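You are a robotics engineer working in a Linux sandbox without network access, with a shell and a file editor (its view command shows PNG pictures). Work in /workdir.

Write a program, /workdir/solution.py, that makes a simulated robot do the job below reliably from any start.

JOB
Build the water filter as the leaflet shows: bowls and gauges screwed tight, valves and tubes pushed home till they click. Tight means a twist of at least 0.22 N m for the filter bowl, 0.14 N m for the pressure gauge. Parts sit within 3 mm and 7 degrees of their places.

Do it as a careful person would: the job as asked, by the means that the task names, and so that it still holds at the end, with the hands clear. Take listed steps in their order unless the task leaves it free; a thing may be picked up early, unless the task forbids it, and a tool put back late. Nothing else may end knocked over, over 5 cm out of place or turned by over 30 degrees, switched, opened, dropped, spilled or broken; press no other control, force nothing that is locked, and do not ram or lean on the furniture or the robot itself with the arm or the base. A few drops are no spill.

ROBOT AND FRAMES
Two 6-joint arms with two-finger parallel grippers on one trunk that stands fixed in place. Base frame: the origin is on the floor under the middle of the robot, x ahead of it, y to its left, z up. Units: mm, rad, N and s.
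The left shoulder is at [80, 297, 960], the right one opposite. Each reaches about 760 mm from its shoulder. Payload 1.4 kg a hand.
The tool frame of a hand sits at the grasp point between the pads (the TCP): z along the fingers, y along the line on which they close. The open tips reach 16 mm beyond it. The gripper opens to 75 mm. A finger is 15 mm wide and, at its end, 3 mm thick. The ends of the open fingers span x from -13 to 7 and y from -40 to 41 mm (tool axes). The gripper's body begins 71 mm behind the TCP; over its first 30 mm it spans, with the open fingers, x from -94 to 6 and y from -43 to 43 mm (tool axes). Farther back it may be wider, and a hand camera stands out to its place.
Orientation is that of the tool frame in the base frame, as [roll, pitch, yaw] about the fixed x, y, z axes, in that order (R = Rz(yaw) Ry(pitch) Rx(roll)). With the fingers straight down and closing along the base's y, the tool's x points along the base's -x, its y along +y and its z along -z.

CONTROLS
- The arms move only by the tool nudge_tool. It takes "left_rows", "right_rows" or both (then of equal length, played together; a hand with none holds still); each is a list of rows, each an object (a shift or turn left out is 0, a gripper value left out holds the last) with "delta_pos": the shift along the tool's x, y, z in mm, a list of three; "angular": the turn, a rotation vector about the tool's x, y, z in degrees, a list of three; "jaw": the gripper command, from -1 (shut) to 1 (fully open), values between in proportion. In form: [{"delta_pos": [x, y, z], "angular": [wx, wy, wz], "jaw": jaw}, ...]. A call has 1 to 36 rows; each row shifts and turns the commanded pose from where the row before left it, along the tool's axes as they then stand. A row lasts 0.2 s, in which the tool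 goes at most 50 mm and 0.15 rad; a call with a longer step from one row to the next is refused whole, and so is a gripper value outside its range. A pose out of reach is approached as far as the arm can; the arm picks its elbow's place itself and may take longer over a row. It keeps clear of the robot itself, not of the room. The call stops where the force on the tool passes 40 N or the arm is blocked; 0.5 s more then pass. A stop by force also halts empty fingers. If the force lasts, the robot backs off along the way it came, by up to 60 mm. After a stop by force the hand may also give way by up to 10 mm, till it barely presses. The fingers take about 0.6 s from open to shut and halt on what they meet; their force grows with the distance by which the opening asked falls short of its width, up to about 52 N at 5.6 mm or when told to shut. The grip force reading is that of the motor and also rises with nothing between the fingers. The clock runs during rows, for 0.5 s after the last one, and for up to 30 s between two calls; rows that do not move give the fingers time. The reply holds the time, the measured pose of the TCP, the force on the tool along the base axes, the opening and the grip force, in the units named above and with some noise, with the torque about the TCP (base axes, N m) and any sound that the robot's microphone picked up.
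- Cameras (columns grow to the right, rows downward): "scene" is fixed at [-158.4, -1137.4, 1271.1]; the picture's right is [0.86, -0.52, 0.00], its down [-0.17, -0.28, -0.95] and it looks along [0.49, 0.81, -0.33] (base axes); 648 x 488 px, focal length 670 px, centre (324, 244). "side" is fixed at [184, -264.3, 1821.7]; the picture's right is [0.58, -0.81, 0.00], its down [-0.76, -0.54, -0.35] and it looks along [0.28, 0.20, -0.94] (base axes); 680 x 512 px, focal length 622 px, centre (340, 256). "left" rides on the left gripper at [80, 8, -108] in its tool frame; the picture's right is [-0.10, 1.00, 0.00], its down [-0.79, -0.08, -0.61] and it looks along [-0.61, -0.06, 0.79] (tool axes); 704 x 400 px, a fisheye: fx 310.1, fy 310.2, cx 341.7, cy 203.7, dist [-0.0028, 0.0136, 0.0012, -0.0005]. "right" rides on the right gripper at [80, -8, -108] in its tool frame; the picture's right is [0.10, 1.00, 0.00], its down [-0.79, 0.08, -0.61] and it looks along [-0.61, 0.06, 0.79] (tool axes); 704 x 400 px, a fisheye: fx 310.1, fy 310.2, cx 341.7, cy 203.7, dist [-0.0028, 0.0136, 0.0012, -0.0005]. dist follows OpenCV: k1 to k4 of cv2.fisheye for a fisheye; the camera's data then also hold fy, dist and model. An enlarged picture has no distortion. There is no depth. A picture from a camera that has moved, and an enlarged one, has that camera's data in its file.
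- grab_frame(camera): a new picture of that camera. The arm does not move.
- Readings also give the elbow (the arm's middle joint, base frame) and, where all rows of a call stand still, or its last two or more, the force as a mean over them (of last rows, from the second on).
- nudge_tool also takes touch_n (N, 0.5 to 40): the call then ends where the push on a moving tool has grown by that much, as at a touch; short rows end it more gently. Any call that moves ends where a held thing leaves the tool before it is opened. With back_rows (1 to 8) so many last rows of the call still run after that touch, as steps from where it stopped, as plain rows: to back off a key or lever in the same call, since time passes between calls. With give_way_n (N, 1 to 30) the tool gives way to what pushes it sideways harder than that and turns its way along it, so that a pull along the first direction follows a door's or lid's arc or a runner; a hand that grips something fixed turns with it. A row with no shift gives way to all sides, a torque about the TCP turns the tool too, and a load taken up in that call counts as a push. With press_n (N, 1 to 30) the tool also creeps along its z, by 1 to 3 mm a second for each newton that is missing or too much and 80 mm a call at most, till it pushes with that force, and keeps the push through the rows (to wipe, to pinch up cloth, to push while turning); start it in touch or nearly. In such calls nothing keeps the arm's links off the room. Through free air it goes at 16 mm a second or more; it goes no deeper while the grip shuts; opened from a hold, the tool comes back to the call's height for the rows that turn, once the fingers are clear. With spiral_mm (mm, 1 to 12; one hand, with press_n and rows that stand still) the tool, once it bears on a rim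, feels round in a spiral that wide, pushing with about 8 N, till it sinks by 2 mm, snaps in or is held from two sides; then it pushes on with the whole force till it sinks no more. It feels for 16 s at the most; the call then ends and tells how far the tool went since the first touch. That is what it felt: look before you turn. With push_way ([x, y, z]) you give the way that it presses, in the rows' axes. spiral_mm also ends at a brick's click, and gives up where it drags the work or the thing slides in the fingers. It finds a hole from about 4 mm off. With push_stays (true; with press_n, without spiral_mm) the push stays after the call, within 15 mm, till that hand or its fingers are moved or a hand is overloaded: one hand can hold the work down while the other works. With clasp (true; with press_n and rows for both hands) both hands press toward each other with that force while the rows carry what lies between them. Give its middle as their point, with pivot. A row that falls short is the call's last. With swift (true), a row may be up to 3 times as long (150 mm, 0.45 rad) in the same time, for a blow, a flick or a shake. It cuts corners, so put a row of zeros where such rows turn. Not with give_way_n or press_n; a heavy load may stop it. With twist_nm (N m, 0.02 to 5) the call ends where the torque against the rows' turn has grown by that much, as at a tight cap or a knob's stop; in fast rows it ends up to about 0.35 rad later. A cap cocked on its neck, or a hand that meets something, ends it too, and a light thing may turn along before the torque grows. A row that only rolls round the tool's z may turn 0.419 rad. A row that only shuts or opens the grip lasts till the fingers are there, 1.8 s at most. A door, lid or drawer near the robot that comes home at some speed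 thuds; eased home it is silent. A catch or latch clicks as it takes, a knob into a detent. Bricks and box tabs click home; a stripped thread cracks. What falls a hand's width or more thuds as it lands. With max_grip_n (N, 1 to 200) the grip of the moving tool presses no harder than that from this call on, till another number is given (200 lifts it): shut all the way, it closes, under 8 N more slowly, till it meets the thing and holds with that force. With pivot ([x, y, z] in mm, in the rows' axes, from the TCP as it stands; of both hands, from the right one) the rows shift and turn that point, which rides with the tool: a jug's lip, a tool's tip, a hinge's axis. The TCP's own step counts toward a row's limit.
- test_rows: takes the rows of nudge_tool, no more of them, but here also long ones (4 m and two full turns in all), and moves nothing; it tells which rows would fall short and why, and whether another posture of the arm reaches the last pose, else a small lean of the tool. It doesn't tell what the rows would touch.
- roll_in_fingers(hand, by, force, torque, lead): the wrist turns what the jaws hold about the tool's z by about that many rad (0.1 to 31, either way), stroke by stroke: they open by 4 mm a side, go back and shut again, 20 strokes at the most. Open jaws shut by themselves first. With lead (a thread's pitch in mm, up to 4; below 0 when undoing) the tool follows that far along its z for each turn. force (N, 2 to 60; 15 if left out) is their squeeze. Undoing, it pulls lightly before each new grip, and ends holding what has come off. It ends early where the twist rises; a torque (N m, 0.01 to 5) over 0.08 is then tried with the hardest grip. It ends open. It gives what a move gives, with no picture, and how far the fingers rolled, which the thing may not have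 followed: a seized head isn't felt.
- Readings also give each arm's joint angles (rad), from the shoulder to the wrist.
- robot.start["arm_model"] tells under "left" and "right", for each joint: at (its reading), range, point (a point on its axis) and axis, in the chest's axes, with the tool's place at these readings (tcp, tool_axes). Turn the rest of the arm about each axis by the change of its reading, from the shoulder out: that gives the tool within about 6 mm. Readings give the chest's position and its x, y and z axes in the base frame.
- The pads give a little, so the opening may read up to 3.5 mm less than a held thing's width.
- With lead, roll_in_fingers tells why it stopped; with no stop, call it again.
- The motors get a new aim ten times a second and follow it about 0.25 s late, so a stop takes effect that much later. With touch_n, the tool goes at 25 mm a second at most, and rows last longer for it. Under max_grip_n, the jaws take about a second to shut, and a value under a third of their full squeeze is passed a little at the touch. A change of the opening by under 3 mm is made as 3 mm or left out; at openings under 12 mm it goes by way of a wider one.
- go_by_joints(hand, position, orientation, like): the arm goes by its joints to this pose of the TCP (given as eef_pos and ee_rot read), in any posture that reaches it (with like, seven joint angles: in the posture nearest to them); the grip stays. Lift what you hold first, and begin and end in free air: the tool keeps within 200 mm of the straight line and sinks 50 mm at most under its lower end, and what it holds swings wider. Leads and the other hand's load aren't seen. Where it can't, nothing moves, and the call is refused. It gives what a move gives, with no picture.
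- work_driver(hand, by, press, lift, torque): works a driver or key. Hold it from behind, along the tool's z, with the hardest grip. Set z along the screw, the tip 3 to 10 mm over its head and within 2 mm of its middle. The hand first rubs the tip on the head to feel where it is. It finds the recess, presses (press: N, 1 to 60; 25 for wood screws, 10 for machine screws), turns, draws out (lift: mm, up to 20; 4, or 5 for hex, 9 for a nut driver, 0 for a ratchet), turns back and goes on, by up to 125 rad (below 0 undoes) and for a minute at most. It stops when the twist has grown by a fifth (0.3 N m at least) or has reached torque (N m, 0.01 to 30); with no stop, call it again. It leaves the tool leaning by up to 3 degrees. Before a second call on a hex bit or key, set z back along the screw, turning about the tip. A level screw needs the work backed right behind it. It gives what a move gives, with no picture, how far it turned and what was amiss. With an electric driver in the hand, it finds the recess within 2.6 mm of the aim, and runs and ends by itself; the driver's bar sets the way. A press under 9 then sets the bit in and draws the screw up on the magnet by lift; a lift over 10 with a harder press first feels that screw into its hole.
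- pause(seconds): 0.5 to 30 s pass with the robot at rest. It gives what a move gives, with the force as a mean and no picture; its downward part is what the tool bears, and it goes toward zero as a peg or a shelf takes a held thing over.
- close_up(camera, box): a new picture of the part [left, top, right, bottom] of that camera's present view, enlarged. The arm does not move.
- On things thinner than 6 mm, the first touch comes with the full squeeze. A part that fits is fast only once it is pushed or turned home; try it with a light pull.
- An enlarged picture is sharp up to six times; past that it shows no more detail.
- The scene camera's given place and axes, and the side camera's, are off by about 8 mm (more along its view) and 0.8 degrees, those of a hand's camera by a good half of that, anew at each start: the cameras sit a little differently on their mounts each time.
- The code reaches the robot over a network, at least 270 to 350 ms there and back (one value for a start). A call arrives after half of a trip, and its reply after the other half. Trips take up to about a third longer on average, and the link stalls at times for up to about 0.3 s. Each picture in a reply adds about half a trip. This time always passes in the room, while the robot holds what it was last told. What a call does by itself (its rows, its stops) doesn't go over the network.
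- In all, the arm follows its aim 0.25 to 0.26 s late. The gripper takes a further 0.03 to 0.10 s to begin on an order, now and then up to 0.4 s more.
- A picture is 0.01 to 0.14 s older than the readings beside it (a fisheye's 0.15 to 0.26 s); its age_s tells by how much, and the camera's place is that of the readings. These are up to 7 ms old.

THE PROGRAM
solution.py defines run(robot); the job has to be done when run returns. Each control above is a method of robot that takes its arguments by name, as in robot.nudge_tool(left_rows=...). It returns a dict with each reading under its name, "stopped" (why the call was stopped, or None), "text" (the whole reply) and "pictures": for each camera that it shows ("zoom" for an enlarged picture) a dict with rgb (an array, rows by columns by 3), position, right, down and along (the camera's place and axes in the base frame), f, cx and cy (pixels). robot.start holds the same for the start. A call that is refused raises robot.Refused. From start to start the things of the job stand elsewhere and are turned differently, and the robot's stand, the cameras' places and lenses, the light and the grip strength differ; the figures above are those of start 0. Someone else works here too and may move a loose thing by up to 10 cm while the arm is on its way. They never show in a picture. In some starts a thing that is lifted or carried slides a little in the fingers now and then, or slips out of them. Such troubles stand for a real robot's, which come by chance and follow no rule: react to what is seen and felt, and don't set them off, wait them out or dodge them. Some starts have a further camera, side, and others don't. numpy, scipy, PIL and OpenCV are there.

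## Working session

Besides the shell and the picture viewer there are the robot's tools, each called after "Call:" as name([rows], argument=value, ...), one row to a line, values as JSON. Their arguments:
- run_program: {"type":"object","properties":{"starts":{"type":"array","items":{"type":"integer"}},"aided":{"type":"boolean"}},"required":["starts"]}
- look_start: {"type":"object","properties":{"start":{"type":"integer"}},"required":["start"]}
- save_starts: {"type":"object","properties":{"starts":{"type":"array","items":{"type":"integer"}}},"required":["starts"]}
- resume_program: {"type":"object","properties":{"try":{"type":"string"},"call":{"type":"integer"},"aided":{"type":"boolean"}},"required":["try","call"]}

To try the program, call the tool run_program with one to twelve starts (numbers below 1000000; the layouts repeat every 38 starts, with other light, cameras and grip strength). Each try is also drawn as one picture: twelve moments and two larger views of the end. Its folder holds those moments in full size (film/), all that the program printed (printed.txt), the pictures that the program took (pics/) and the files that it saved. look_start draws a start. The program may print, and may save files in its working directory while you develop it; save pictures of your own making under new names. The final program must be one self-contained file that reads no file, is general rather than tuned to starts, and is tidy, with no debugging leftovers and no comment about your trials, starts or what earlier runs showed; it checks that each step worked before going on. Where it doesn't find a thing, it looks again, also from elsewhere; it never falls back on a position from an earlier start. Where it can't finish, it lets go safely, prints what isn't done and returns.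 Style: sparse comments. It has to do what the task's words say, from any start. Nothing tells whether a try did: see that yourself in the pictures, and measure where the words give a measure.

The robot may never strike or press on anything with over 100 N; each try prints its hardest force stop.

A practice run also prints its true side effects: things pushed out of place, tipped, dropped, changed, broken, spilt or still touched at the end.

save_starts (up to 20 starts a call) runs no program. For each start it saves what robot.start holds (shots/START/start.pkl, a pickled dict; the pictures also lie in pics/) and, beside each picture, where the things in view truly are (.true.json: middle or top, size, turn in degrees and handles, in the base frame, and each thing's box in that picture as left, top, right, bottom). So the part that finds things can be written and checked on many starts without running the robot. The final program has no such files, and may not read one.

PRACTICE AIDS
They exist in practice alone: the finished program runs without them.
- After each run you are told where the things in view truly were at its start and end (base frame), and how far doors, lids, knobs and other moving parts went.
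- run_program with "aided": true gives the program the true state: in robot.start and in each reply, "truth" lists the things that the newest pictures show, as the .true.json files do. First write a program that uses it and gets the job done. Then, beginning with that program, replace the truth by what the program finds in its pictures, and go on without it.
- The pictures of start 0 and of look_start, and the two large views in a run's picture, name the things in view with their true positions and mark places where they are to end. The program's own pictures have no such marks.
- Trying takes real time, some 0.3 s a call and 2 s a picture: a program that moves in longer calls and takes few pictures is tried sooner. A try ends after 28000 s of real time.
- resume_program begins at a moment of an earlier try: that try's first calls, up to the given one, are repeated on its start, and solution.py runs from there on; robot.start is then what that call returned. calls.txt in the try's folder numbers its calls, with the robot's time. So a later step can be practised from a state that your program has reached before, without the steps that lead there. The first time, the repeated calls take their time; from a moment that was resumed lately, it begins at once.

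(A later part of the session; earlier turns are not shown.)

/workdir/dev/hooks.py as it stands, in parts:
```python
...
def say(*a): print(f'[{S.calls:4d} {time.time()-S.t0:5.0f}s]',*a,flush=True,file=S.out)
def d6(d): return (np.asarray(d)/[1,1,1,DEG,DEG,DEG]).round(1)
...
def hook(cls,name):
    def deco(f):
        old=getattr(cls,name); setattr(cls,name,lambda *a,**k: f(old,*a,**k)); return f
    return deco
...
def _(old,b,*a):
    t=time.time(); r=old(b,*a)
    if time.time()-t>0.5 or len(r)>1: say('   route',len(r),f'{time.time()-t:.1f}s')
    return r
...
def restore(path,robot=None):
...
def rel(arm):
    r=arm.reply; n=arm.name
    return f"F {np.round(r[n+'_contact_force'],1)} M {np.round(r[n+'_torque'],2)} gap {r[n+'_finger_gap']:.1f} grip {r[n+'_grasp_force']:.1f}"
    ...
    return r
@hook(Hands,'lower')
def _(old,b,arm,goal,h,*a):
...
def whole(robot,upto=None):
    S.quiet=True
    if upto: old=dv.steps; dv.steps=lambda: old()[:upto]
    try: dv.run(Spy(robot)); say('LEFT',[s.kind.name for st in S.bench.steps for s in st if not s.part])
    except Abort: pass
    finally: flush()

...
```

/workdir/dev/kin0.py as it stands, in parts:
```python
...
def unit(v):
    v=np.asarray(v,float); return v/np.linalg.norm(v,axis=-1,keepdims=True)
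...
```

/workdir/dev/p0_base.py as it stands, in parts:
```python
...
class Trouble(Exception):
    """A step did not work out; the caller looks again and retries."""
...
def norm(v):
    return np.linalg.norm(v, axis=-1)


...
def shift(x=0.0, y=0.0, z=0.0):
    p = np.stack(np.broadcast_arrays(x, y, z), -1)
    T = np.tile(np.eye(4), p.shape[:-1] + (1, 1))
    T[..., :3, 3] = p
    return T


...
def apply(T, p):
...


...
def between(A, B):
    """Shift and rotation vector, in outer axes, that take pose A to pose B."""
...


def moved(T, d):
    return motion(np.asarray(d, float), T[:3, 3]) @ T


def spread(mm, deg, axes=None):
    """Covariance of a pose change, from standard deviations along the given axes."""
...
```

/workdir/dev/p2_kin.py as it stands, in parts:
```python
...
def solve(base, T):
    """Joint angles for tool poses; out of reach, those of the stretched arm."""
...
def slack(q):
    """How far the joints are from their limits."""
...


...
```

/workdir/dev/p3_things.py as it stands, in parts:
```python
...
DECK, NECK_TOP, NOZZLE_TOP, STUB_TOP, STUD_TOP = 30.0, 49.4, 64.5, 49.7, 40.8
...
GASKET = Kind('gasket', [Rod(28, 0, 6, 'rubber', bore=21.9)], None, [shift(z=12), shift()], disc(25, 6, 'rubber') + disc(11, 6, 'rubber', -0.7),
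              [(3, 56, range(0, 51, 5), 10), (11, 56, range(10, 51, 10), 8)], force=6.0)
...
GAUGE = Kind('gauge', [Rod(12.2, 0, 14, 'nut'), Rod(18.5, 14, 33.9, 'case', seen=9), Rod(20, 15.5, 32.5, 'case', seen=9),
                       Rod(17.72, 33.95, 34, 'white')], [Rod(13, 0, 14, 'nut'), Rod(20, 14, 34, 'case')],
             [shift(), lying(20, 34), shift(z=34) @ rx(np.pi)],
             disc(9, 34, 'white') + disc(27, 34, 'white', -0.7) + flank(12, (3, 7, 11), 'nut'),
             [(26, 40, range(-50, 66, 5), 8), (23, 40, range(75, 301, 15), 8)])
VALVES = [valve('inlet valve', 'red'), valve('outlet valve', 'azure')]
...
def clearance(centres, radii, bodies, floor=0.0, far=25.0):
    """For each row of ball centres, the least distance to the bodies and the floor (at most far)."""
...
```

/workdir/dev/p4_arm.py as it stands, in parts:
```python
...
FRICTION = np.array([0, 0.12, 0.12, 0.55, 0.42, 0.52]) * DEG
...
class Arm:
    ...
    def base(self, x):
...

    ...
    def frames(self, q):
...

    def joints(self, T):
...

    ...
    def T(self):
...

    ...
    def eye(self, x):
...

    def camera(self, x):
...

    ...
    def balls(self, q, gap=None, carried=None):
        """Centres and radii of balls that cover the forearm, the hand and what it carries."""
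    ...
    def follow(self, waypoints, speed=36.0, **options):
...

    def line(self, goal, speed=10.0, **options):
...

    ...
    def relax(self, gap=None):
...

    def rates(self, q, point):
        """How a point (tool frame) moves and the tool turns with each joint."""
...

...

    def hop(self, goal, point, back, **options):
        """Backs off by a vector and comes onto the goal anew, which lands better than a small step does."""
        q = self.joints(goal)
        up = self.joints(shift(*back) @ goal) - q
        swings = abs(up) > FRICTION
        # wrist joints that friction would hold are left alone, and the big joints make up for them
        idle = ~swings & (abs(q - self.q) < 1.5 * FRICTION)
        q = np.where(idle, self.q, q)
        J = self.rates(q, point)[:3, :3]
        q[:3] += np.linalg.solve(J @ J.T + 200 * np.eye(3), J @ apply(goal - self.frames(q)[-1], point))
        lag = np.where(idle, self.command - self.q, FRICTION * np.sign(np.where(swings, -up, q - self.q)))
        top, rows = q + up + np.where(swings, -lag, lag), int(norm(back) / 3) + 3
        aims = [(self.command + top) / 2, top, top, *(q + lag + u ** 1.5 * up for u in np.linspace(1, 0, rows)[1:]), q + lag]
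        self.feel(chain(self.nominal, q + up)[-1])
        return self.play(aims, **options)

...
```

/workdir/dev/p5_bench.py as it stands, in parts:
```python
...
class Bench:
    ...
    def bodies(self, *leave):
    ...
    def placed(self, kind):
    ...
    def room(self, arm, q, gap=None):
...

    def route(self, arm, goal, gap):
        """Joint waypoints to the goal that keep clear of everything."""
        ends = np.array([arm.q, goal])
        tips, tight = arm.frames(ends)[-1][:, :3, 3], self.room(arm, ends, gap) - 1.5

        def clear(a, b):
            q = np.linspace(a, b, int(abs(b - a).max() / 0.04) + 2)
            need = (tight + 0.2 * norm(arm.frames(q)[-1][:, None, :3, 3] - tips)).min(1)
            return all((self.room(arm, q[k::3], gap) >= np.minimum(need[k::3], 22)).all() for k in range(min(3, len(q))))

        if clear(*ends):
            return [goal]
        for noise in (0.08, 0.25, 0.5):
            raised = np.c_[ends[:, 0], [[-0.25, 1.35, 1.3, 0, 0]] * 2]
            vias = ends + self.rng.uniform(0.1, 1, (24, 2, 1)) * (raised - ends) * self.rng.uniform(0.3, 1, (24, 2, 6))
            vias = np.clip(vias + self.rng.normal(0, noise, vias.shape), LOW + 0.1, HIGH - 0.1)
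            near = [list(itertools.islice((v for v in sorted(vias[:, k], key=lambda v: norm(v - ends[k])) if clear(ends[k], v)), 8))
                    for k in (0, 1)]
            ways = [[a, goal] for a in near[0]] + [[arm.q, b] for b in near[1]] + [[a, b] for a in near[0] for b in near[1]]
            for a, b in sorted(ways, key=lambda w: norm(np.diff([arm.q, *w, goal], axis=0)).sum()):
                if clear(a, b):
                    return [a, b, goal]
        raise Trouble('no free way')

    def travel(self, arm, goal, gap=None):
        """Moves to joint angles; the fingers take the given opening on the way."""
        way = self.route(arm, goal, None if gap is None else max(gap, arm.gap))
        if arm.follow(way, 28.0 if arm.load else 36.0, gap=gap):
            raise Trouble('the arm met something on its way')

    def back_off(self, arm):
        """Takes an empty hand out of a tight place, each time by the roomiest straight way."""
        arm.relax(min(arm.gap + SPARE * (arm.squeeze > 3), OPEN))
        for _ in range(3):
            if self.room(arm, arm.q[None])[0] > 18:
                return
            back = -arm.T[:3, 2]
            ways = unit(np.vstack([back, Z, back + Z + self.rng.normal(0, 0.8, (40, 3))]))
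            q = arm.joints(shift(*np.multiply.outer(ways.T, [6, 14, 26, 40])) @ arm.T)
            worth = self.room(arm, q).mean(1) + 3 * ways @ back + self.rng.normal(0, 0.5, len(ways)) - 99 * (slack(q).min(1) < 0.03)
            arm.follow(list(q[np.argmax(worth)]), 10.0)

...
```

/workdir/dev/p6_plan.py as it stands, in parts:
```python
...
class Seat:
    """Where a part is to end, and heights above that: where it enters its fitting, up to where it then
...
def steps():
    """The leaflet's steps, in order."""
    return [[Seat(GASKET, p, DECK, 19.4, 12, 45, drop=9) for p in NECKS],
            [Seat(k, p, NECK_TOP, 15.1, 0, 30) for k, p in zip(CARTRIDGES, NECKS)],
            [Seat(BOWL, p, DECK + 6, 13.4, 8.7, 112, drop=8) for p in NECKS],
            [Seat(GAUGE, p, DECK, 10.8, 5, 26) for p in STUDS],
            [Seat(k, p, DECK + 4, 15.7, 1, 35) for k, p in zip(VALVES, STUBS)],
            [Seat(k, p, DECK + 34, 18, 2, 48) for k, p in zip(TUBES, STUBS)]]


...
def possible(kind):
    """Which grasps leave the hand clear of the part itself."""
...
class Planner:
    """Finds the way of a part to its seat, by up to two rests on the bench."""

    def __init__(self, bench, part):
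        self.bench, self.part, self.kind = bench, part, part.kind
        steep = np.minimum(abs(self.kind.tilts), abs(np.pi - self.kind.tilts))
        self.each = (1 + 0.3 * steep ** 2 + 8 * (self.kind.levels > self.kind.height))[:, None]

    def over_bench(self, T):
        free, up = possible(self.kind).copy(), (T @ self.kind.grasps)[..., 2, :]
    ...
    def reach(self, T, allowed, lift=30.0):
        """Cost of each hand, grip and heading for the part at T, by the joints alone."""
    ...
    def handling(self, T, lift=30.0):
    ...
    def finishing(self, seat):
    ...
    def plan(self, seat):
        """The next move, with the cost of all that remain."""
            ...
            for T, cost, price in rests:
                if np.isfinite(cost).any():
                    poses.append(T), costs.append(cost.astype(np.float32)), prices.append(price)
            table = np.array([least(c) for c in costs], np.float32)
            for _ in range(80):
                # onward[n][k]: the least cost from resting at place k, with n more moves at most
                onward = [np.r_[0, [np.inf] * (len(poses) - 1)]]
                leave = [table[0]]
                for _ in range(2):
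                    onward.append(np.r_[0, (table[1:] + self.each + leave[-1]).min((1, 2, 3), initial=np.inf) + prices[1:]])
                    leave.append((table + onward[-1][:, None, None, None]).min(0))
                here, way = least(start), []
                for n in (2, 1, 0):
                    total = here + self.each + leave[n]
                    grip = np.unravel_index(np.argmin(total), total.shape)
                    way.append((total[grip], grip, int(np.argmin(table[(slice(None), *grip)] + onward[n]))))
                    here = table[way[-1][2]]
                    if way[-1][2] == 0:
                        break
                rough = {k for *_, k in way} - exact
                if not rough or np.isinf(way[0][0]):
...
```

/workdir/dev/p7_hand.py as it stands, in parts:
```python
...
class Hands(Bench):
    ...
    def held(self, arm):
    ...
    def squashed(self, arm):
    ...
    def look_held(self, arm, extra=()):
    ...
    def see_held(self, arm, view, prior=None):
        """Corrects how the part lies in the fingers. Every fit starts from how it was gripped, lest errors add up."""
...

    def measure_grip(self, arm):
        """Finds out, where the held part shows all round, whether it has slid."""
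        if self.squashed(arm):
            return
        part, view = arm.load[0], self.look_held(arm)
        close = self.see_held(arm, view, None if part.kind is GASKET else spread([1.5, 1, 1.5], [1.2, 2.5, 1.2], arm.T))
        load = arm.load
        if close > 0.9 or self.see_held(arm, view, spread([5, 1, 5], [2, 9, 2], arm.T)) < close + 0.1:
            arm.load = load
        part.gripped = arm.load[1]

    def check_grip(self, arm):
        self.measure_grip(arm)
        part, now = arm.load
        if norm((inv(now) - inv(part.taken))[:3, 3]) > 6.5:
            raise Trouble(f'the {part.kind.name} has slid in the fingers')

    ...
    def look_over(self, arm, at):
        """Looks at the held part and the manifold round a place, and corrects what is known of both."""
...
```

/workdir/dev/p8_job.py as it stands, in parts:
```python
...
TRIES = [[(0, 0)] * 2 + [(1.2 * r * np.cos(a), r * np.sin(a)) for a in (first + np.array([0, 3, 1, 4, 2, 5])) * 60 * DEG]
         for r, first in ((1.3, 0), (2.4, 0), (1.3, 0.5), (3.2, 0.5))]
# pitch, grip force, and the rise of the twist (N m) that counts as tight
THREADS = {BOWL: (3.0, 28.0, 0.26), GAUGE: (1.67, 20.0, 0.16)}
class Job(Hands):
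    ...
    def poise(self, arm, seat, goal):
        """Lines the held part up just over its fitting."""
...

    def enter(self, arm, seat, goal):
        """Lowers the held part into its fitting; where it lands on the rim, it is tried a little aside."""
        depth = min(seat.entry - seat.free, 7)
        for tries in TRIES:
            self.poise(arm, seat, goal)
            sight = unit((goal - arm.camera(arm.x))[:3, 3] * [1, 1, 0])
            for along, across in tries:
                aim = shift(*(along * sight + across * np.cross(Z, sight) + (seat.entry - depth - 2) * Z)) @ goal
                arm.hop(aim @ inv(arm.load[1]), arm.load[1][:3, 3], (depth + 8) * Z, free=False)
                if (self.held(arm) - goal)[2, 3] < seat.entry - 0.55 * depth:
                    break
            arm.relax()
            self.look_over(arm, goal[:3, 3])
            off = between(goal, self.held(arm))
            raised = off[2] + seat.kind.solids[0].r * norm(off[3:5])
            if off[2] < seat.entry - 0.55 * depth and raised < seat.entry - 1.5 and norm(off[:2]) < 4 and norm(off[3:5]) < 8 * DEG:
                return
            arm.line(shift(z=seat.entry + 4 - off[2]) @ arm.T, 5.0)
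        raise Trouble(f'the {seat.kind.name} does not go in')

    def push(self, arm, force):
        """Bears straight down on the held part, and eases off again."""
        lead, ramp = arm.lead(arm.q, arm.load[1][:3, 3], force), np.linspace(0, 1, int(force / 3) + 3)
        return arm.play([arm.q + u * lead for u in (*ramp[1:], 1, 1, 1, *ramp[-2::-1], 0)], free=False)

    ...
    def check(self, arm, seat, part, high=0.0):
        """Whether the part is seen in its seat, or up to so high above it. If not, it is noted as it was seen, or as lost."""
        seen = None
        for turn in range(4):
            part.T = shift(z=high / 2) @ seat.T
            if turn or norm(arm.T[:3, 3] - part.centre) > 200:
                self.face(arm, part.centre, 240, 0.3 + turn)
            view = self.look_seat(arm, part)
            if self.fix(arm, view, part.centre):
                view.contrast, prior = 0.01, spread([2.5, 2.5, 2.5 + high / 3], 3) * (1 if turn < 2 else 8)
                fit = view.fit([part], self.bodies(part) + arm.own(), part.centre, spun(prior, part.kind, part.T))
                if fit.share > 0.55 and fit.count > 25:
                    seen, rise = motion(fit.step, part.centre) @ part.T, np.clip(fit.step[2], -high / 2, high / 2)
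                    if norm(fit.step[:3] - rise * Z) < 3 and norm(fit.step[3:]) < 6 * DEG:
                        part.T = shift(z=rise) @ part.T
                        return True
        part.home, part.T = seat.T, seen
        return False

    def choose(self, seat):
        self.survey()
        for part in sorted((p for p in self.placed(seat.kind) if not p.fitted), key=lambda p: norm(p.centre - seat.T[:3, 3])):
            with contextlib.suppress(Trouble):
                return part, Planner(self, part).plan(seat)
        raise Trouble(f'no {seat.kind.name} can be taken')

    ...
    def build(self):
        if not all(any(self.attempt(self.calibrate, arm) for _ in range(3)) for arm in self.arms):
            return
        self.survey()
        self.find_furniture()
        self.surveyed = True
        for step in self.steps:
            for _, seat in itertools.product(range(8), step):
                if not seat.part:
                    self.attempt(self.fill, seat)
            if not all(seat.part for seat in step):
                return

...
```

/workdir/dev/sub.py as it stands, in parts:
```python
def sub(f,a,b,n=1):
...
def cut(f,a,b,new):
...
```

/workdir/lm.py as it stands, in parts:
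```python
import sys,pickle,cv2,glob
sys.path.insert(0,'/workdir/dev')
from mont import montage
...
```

View /tmp/m.png

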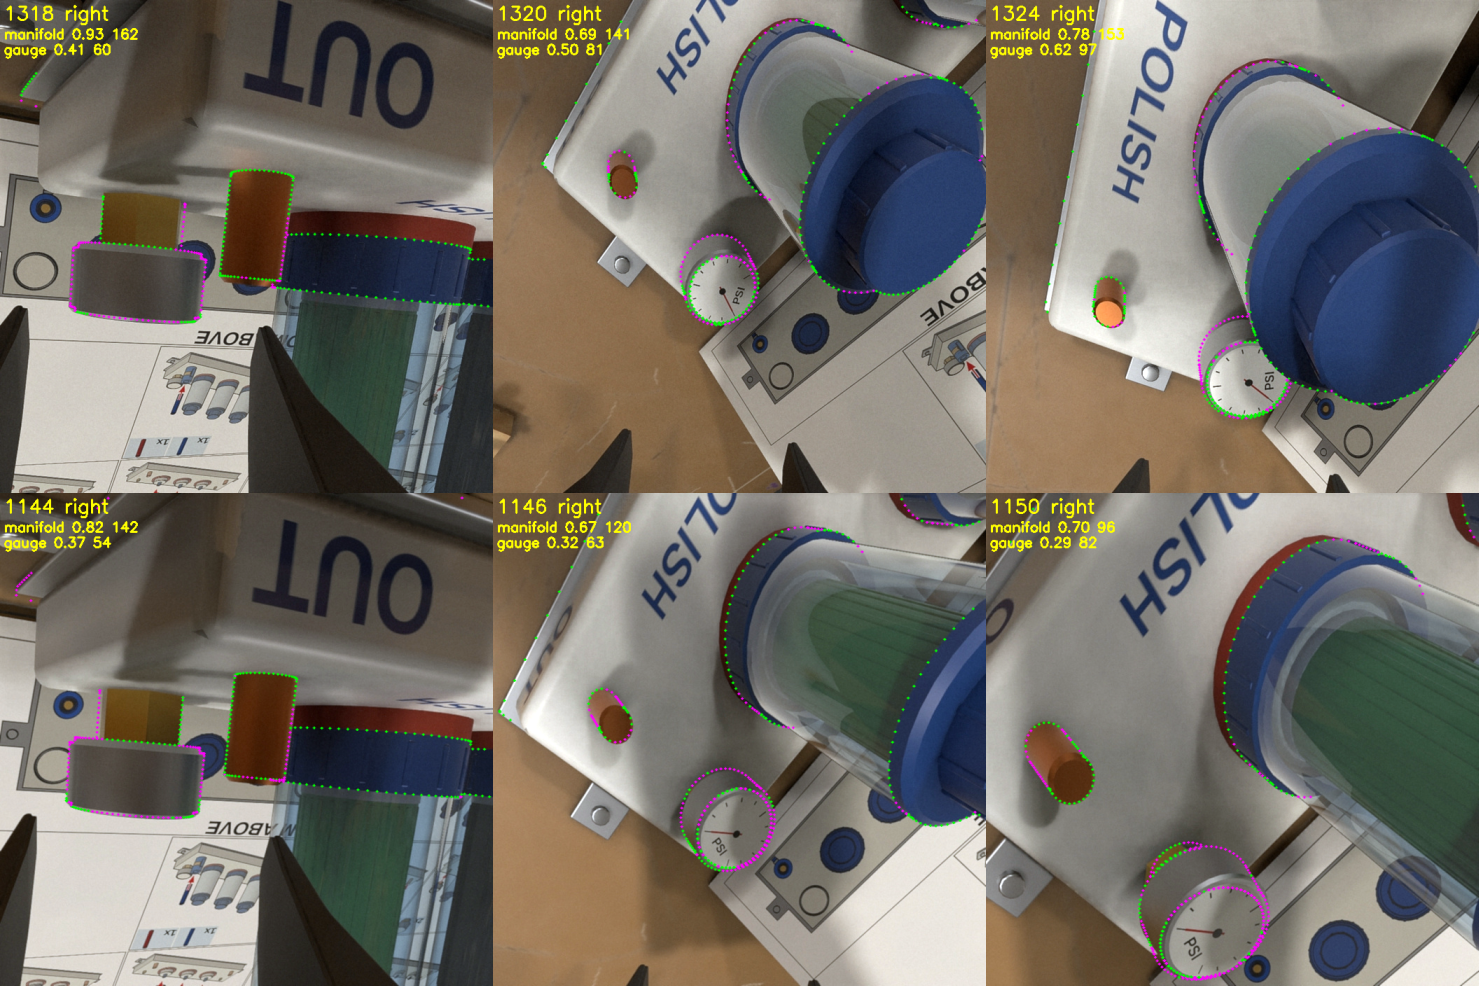

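```bash
cd /workdir/dev; cp -r /workdir/dev /workdir/bak/dev_e; cat sub.py; cat pl8.py; cat dv.py; cat > /tmp/e1.py <<'F'
import sys; sys.path.insert(0,'/workdir/dev')
from sub import *
f='p6_plan.py'
sub(f,'''                for _ in range(2):
                    onward.append''','''                for _ in range(3):
                    onward.append''')
sub(f,'for n in (2, 1, 0):','for n in (3, 2, 1, 0):')
sub(f,'by up to two rests','by up to three rests')
F
python3 /tmp/e1.py; cat > /tmp/t1.py <<'F'
import sys; sys.path.insert(0,'/workdir/dev')
from hooks import *
b=restore(sys.argv[1]); 
seat=next(s for st in b.steps for s in st if not s.part)
print(seat.kind.name,seat.T[:3,3])
for p in b.placed(seat.kind):
    if p.fitted: continue
    for k in range(5):
        P=Planner(b,p); print('start cost',P.handling(p.T).min((1,2)), 'end',P.finishing(seat).min((1,2)))
        try: m=P.plan(seat)
        except Trouble as t: print(t); break
        if m.last: break
        p.T=m.goal
F
OMP_NUM_THREADS=1 python3 /tmp/t1.py /workdir/runs/055_start81/state0911.pkl;  OMP_NUM_THREADS=1 python3 /tmp/t1.py /workdir/runs/055_start79/state0681.pkl
```

```text
def sub(f,a,b,n=1):
    s=open(f).read(); assert s.count(a)>=1,(f,a); open(f,'w').write(s.replace(a,b) if n==0 else s.replace(a,b,n))
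def cut(f,a,b,new):
    s=open(f).read(); i=s.index(a); j=s.index(b,i+1) if b else len(s); open(f,'w').write(s[:i]+new+s[j:])
from pl1 import *
import hooks,multiprocessing; hooks.S.out=open('/dev/null','w')
def case(i):
    rng=np.random.default_rng(i); n=rng.integers(12); b,ss=filled(n,6)
    bowls=[p for p in b.parts if p.kind is BOWL]; p=max(bowls,key=lambda p:p.centre[0])
    for q,s in zip([q for q in bowls if q is not p],ss[7:9]): q.T=s.T; q.fitted=True
    while True:
        c=np.array([rng.uniform(100,200),rng.uniform(-480,-280)]); w=c+b.M[:2]; yaw=rng.uniform(0,6.3)
        T=shift(*c)@rz(yaw)@BOWL.rests[0]
        if 620<np.hypot(w[0]-60,w[1]+300)<705 and clearance(apply(T,part_balls(BOWL)[:,:3])[None],0,b.bodies(p),-99)[0]>20: break
    for q,s in zip([q for q in bowls if q is not p],ss[7:9]): q.T=s.T; q.fitted=True
    p.T=T; return b,ss,p,c,w,yaw
def one(i):
    b,ss,p,c,w,yaw=case(i); T=p.T; out=[]
    for low in (0.56,0.45,0.3):
        LOW[2]=low; best=99; st=99
        for spin in (0,7.5):
            p.T=T@rz(spin*DEG); st=min(st,Planner(b,p).handling(p.T).min())
            try: best=min(best,Planner(b,p).plan(ss[6]).cost)
            except Trouble: pass
        out.append((round(float(st)),round(float(best))))
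        if best<25: break
    LOW[2]=0.56
    if len(out)>1: print(i,c.round(),'r',round(np.hypot(w[0]-60,w[1]+300)),'rel yaw',round((yaw-np.arctan2(w[1]+300,w[0]-60))/DEG)%360,out,flush=True)
if __name__=='__main__':
    multiprocessing.Pool(2).map(one,range(int(sys.argv[1])))
import glob, os, pickle, sys, time
_here=os.path.dirname(os.path.abspath(__file__))
for _f in sorted(glob.glob(_here+'/p[0-9]*.py')):
    exec(compile(open(_f).read(),_f,'exec'))
sys.path.insert(0,_here+'/..')
from mont import montage
np.set_printoptions(suppress=True,precision=2,linewidth=170)
def camT(p):
    T=np.eye(4); T[:3,:3]=Rotation.from_matrix(np.array([p['right'],p['down'],p['along']]).T).as_matrix(); T[:3,3]=p['position']; return T
def draw(view,bodies,others=(),im=None,label=None):
    im=np.clip(view.rgb[:,:,::-1],0,255).astype(np.uint8).copy() if im is None else im
    P,s,a,b=view.edges(bodies,others)
    if len(P):
        off,like,n=view.offsets(P,s,a,b,3)
        for uv,o,l in zip(view.pixel(P),off,like):
            cv2.circle(im,tuple(int(x) for x in np.round(uv*16)),20,(0,255,0) if abs(o)<1.5 and l>0.35 else (255,0,255),-1,cv2.LINE_AA,4)
    if label is not None: cv2.putText(im,str(label),(5,25),0,0.8,(0,255,255),2)
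    return im
gauge [  29.2 -148.    30. ]
start cost [inf inf] end [ inf 1.78]
no way to take it there
bowl [ 8.5 80.  36. ]
start cost [inf inf] end [1.62 1.84]
no way to take it there
```

```bash
cd /workdir/dev; cat p2_kin.py; cat > /tmp/t2.py <<'F'
import sys; sys.path.insert(0,'/workdir/dev')
from hooks import *
b=restore(sys.argv[1]); 
seat=next(s for st in b.steps for s in st if not s.part)
p=[p for p in b.placed(seat.kind) if not p.fitted][0]; P=Planner(b,p); k=p.kind
print(p.T.round(2)); print([a.base(a.x)[:3,3] for a in b.arms])
ob=P.over_bench(p.T); r=P.reach(p.T,possible(k))
for i in range(len(k.tilts)): print(k.levels[i],round(k.tilts[i]/DEG),possible(k)[i].sum(),ob[i].sum(),r[:,i].min(-1))
F
OMP_NUM_THREADS=1 python3 /tmp/t2.py /workdir/runs/055_start81/state0911.pkl | grep -v " 0 0 "; cat pl1.py
```

```text
# ---------------------------------------------------------------- arm geometry

UPPER, FORE, BEND, WRIST, SHOULDER = 264.0, 252.3, 0.2403, 74.0, 20.0
TOOL = np.array([44.0, 0, 166.4])
# the elbow stays bent: a nearly straight arm aims badly
LOW = np.array([-1.75, -1.5, 0.56, -1.536, -1.53, -2.059])
HIGH = np.array([1.75, 2.0, 3.0, 1.536, 1.53, 2.059])
AXES = np.array([Z, Y, Y, Y, -X, -Z])
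MASSES = [(1, 1.47, (0, 0, 130)), (2, 0.98, (0, 0, 125)), (3, 0.47, (-40, 0, 60)), (4, 0.37, (0, 0, 35)), (5, 0.7, (0, 0, 80))]


def chain(base, q):
    """The six joint frames and the tool frame."""
    q = np.moveaxis(np.asarray(q, float), -1, 0)
    links = [rz(q[0]), shift(SHOULDER) @ ry(q[1]), shift(z=UPPER) @ ry(q[2] - BEND), shift(z=FORE) @ ry(q[3] + BEND),
             shift(z=WRIST) @ rx(-q[4]), rz(-q[5]), shift(*TOOL)]
    return list(itertools.accumulate(links, np.matmul, initial=base))[1:]


def solve(base, T):
    """Joint angles for tool poses; out of reach, those of the stretched arm."""
    T = inv(base) @ T
    w = T[..., :3, 3] - T[..., :3, :3] @ TOOL
    q0 = np.arctan2(w[..., 1], w[..., 0])
    R = rz(-q0) @ T
    pitch = np.arctan2(R[..., 0, 2], R[..., 2, 2]) % (2 * np.pi)
    r, z = norm(w[..., :2]) - SHOULDER - WRIST * np.sin(pitch), w[..., 2] - WRIST * np.cos(pitch)
    elbow = np.arccos(np.clip((r * r + z * z - UPPER ** 2 - FORE ** 2) / (2 * UPPER * FORE), -1, 1))
    q1 = np.arctan2(r, z) - np.arctan2(FORE * np.sin(elbow), UPPER + FORE * np.cos(elbow))
    return np.stack([q0, q1, elbow + BEND, pitch - q1 - elbow - BEND, np.arcsin(np.clip(R[..., 1, 2], -1, 1)),
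                     np.arctan2(-R[..., 1, 0], R[..., 1, 1])], -1)


def slack(q):
    """How far the joints are from their limits."""
    return np.minimum(q - LOW, HIGH - q).min(-1)


def weight_torques(frames):
    return np.array([sum(9.81e-3 * m * np.cross(apply(frames[k], c) - F[:3, 3], -Z) @ F[:3, :3] @ AXES[j]
                         for k, m, c in MASSES if k >= j) for j, F in enumerate(frames[:6])])


def aim(heading, tilt, spin=0.0):
    """A tool orientation: fingers down, then tilted toward the heading with the camera underneath."""
    return rz(heading) @ ry(np.pi - tilt) @ rz(spin)


def camera_mount(side):
    along = unit([-80, -8 * side, 104])
    right = unit(np.array([-0.0985 * side, 1, 0]) - along * (along @ [-0.0985 * side, 1, 0]))
    T = shift(80, 8 * side, -108)
    T[:3, :3] = np.c_[right, np.cross(along, right), along]
    return T


[[  1.    -0.    -0.   102.96]
 [ -0.    -1.     0.   407.06]
 [ -0.    -0.    -1.    33.49]
 [  0.     0.     0.     1.  ]]
[array([-506.56,  264.66,  224.4 ]), array([-504.73, -336.39,  223.34])]
26.0 -50 24 0 [inf inf]
26.0 -45 24 0 [inf inf]
26.0 -40 24 0 [inf inf]
26.0 -35 24 0 [inf inf]
26.0 -30 24 0 [inf inf]
26.0 -25 24 0 [inf inf]
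26.0 -20 24 0 [inf inf]
26.0 -15 24 0 [inf inf]
26.0 -10 24 0 [inf inf]
26.0 -5 24 0 [inf inf]
26.0 0 24 0 [inf inf]
26.0 5 24 0 [inf inf]
26.0 10 24 0 [inf inf]
26.0 15 24 0 [inf inf]
26.0 20 24 0 [inf inf]
26.0 25 24 0 [inf inf]
26.0 30 24 0 [inf inf]
26.0 35 24 0 [inf inf]
26.0 40 24 0 [inf inf]
26.0 45 24 0 [inf inf]
26.0 50 24 0 [inf inf]
26.0 55 24 0 [inf inf]
26.0 60 24 0 [inf inf]
26.0 65 24 0 [inf inf]
23.0 75 24 0 [inf inf]
23.0 90 24 0 [inf inf]
23.0 105 24 0 [inf inf]
23.0 120 24 0 [inf inf]
23.0 135 24 0 [inf inf]
23.0 150 24 24 [inf inf]
23.0 165 24 24 [inf inf]
23.0 180 24 24 [inf inf]
23.0 195 24 24 [inf inf]
23.0 210 24 0 [inf inf]
23.0 225 24 0 [ 0. inf]
23.0 240 24 0 [ 0. inf]
23.0 255 24 0 [ 0. inf]
23.0 270 24 0 [0.13  inf]
23.0 285 24 0 [inf inf]
23.0 300 24 0 [inf inf]
from ev import *
import json
def layout(n):
    st=pickle.load(open(f'/workdir/shots/{n}/start.pkl','rb'))
    seen={}
    for f in glob.glob(f'/workdir/shots/{n}/pics/*.true.json'):
        j=json.load(open(f)); j=j if isinstance(j,list) else j.get('things',j)
        for t in j: seen[t['name'],tuple(t['centre'])]=t
    truth=list(seen.values()); g=[t['centre'] for t in truth if 'gasket' in t['name']]
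    M=np.array([g[0][0]+150,0,740.]); tb=[t for t in truth if 'tube' in t['name']]; M[1]=tb[0]['centre'][1]+365
    class R: pass
    r=R(); r.start=st; b=Bench(r); b.parts=true_parts(truth,M)
    for a in b.arms: a.x[:2]=540-M[0],-M[1]; a.q=b.rest_pose(a)
    b.find_furniture(); b.surveyed=True; b.M=M
    return b
def filled(n,upto):
    b=layout(n); ss=sum(steps(),[])
    for seat in ss[:upto]:
        p=next((p for p in b.parts if p.kind is seat.kind and not p.fitted),None)
        if p is None: p=Part(seat.kind); b.parts.append(p)
        p.T=seat.T; p.fitted=True
    return b,ss
if __name__=='__main__':
  import hooks; hooks.S.out=open('/dev/null','w')
  for n in map(int,sys.argv[1:]):
    b=layout(n); print('layout',n,b.M,len(b.parts))
    for seat in sum(steps(),[]):
        ps=[p for p in b.parts if p.kind is seat.kind and not p.fitted]
        if not ps: print('  missing',seat.kind.name); p=Part(seat.kind); p.T=seat.T; p.fitted=True; b.parts.append(p); continue
        p=min(ps,key=lambda p:norm(p.centre-seat.T[:3,3])); t=time.time(); line=f'  {seat.kind.name[:12]:12s} {p.centre[:2].round()}'
        try:
            for i in range(4):
                m=Planner(b,p).plan(seat)
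                line+=f' | c{m.cost:.0f} {m.arm.name[0]} h{p.kind.levels[m.grip]:.0f} t{p.kind.tilts[m.grip]/DEG:.0f} {m.take*15}>{m.put*15} '+('' if m.last else f'{m.goal[:2,3].round()}{"L" if abs(m.goal[2,2])<.5 else ""}')
                if m.last: break
                p.T=m.goal
        except Trouble as e: line+=' FAIL'
        print(line,f'{time.time()-t:.1f}s',flush=True); p.T=seat.T; p.fitted=True
```

```bash
cd /workdir/dev; cat > /tmp/e2.py <<'F'
import sys; sys.path.insert(0,'/workdir/dev')
from sub import *
f='p3_things.py'
sub(f,"[(26, 40, range(-50, 66, 5), 8), (23, 40, range(75, 301, 15), 8)])","[(26, 40, range(-50, 66, 5), 8), (23, 40, range(75, 301, 15), 8), (19, 40, range(110, 251, 10), 11)])")
f='p4_arm.py'
cut(f,"    def hop(self","        lag = np.where",'''    def sparing(self, goal, point, idle):
        """Joint angles that leave the idle joints alone; at the point, the big joints make up for them."""
        q = np.where(idle, self.q, self.joints(goal))
        J = self.rates(q, point)[:3, :3]
        q[:3] += np.linalg.solve(J @ J.T + 200 * np.eye(3), J @ apply(goal - self.frames(q)[-1], point))
        return q

    def hop(self, goal, point, back, **options):
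        """Backs off by a vector and comes onto the goal anew, which lands better than a small step does."""
        q = self.joints(goal)
        up = self.joints(shift(*back) @ goal) - q
        swings = abs(up) > FRICTION
        # friction would hold these joints
        idle = ~swings & (abs(q - self.q) < 1.5 * FRICTION)
        q = self.sparing(goal, point, idle)
''')
f='p5_bench.py'
cut(f,"    def route(self","    def back_off",'''    def route(self, arm, goal, gap):
        """Joint waypoints to the goal that keep clear of everything; a load is carried low."""
        ends = np.array([arm.q, goal])
        tips, tight = arm.frames(ends)[-1][:, :3, 3], self.room(arm, ends, gap) - 1.5

        def clear(a, b):
            q = np.linspace(a, b, int(abs(b - a).max() / 0.04) + 2)
            need = (tight + 0.2 * norm(arm.frames(q)[-1][:, None, :3, 3] - tips)).min(1)
            return all((self.room(arm, q[k::3], gap) >= np.minimum(need[k::3], 22)).all() for k in range(min(3, len(q))))

        way = [goal] if clear(*ends) else self.detour(ends, clear)
        if arm.load:
            way = [q for a, b in zip([arm.q, *way], way) for q in np.linspace(a, b, int(abs(b - a).max() / 0.2) + 2)[1:]]
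            for step, k in itertools.product((50, 50, 25, 25, 12), range(len(way) - 1)):
                q = arm.joints(shift(z=-step) @ arm.frames(way[k])[-1])
                if slack(q) > 0.1 and self.room(arm, q[None], gap)[0] > 24 and clear([arm.q, *way][k], q) and clear(q, way[k + 1]):
                    way[k] = q
        return way

    def detour(self, ends, clear):
        for noise in (0.08, 0.25, 0.5):
            raised = np.c_[ends[:, 0], [[-0.25, 1.35, 1.3, 0, 0]] * 2]
            vias = ends + self.rng.uniform(0.1, 1, (24, 2, 1)) * (raised - ends) * self.rng.uniform(0.3, 1, (24, 2, 6))
            vias = np.clip(vias + self.rng.normal(0, noise, vias.shape), LOW + 0.1, HIGH - 0.1)
            near = [list(itertools.islice((v for v in sorted(vias[:, k], key=lambda v: norm(v - ends[k])) if clear(ends[k], v)), 8))
                    for k in (0, 1)]
            ways = [[a, ends[1]] for a in near[0]] + [[ends[0], b] for b in near[1]] + [[a, b] for a in near[0] for b in near[1]]
            for a, b in sorted(ways, key=lambda w: norm(np.diff([ends[0], *w, ends[1]], axis=0)).sum()):
                if clear(a, b):
                    return [a, b, ends[1]]
        raise Trouble('no free way')

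    def travel(self, arm, goal, gap=None):
        """Moves to joint angles; the fingers take the given opening on the way."""
        way = self.route(arm, goal, None if gap is None else max(gap, arm.gap))
        if arm.follow(way, 11.0 if arm.load else 36.0, gap=gap):
            raise Trouble('the arm met something on its way')

''')
f='p6_plan.py'
sub(f,"Seat(GASKET, p, DECK, 19.4, 12, 45, drop=9)","Seat(GASKET, p, DECK, 19.4, 9, 45, drop=9)")
f='p7_hand.py'
cut(f,"    def measure_grip","    def check_grip",'''    def measure_grip(self, arm):
        """Finds out, where the held part shows all round, whether it has slid. Returns whether it was seen."""
        if self.squashed(arm):
            return False
        part, view = arm.load[0], self.look_held(arm)
        close = self.see_held(arm, view, None if part.kind is GASKET else spread([1.5, 1, 1.5], [1.2, 2.5, 1.2], arm.T))
        load = arm.load
        wide = close < 0.9 and self.see_held(arm, view, spread([5, 1, 5], [2, 9, 2], arm.T)) > max(close + 0.1, 0.55)
        arm.load = arm.load if wide else load
        part.gripped = arm.load[1]
        return bool(close or wide)

''')
f='p8_job.py'
sub(f,"# pitch, grip force",'''# a ring goes onto its neck near side first: outward, above the rim, slant in degrees
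DIP = [(-3, 9, 14), (-3, 2.5, 14), (1.5, 0, 12), (1.5, -2.5, 7), (0, -9.5, 0)]
# pitch, grip force''')
cut(f,"    def enter(self","    def push(self",'''    def dip(self, arm, rim):
        """Slips the held ring over the rim of a neck, as slanted as the hand has room for."""
        out, point = unit((rim - arm.base(arm.x))[:3, 3] * [1, 1, 0]), arm.load[1][:3, 3]
        for share in (1, 0.6, 0.2):
            way = [moved(rim, np.r_[outward * out + above * Z, share * slant * DEG * np.cross(out, Z)]) @ inv(arm.load[1])
                   for outward, above, slant in DIP]
            q = arm.joints(np.array(way))
            if slack(q).min() > 0.02 and clearance(*arm.balls(q), self.bodies()).min() > 2:
                break
        idle = abs(q - arm.q).max(0) < 1.5 * FRICTION
        arm.follow([arm.sparing(T, point, idle) for T in way], 5.0, free=False)

    def enter(self, arm, seat, goal):
        """Lowers the held part into its fitting; where it lands on the rim, it is tried a little aside."""
        inside, ring = max(seat.entry - 6, seat.free + 2.2), seat.kind is GASKET
        for tries in [[(0, across)] for across in (0, 0, 1.5, -1.5, 0, 2.5, -2.5)] if ring else TRIES:
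            self.poise(arm, seat, goal)
            sight = unit((goal - arm.camera(arm.x))[:3, 3] * [1, 1, 0])
            for along, across in tries:
                aim = shift(*(along * sight + across * np.cross(Z, sight))) @ goal
                if ring:
                    self.dip(arm, shift(z=seat.entry) @ aim)
                else:
                    arm.hop(shift(z=inside - 3.5) @ aim @ inv(arm.load[1]), arm.load[1][:3, 3], (seat.entry - inside + 9.5) * Z, free=False)
                if (self.held(arm) - goal)[2, 3] < inside:
                    break
            arm.relax()
            seen = self.look_over(arm, goal[:3, 3]) or not ring or self.measure_grip(arm)
            off = between(goal, self.held(arm))
            raised = off[2] + seat.kind.solids[0].r * norm(off[3:5])
            if seen and off[2] < inside + 0.8 and raised < seat.entry - 1.5 and norm(off[:2]) < 7 and norm(off[3:5]) < 8 * DEG:
                return
            arm.line(shift(z=seat.entry + 4 - off[2]) @ arm.T, 5.0)
            self.measure_grip(arm)
        raise Trouble(f'the {seat.kind.name} does not go in')

''')
sub(f,"if fit.share > 0.55 and fit.count > 25:","if fit.share > (0.35 if part.kind is GAUGE else 0.55) and fit.count > 25:")
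sub(f,"""        for part in sorted((p for p in self.placed(seat.kind) if not p.fitted), key=lambda p: norm(p.centre - seat.T[:3, 3])):
""","""        others = [s.T[:2, 3] for step in self.steps for s in step if s.kind is seat.kind and s is not seat and not s.part]
        free = [p for p in self.placed(seat.kind) if not p.fitted and all(norm(p.T[:2, 3] - at) > 20 for at in others)]
        for part in sorted(free, key=lambda p: norm(p.centre - seat.T[:3, 3])):
""")
sub(f,"for _, seat in itertools.product(range(8), step):","for _, seat, _ in itertools.product(range(4), step, range(2)):")
sub('hooks.py',"for _, seat in itertools.product(range(8), step):","for _, seat, _ in itertools.product(range(4), step, range(2)):")
sub('hooks.py',"@hook(Hands,'lower')","""@hook(Job,'dip')
def _(old,b,arm,rim):
    old(b,arm,rim); say('   dip',d6(between(rim,b.held(arm))),rel(arm))
@hook(Hands,'lower')""")
sub('hooks.py',"if time.time()-t>0.5 or len(r)>1:","if time.time()-t>3:")
F
python3 /tmp/e2.py;  OMP_NUM_THREADS=1 python3 /tmp/t1.py /workdir/runs/055_start81/state0911.pkl; cat > /workdir/solution.py <<'F'
import sys
sys.path.insert(0,'/workdir/dev')
from hooks import *
def run(robot): whole(robot,1)
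F
```

```text
gauge [  29.2 -148.    30. ]
start cost [ 0. inf] end [ inf 1.78]
[ 911     3s] plan gauge at [103. 407.  18.] c10.3 left h19 t230 195 rest [-213.  237.   20.] 0 2.5s
start cost [0. 0.] end [ inf 1.78]
[ 911     4s] plan gauge at [-213.  222.   20.] c5.8 right h26 t-40 202 rest [ -93. -280.    0.] 1 0.9s
start cost [1.1 0. ] end [ inf 1.78]
[ 911     5s] plan gauge at [ -93. -280.   16.] c3.0 right h26 t45 30 seat 0.6s
```

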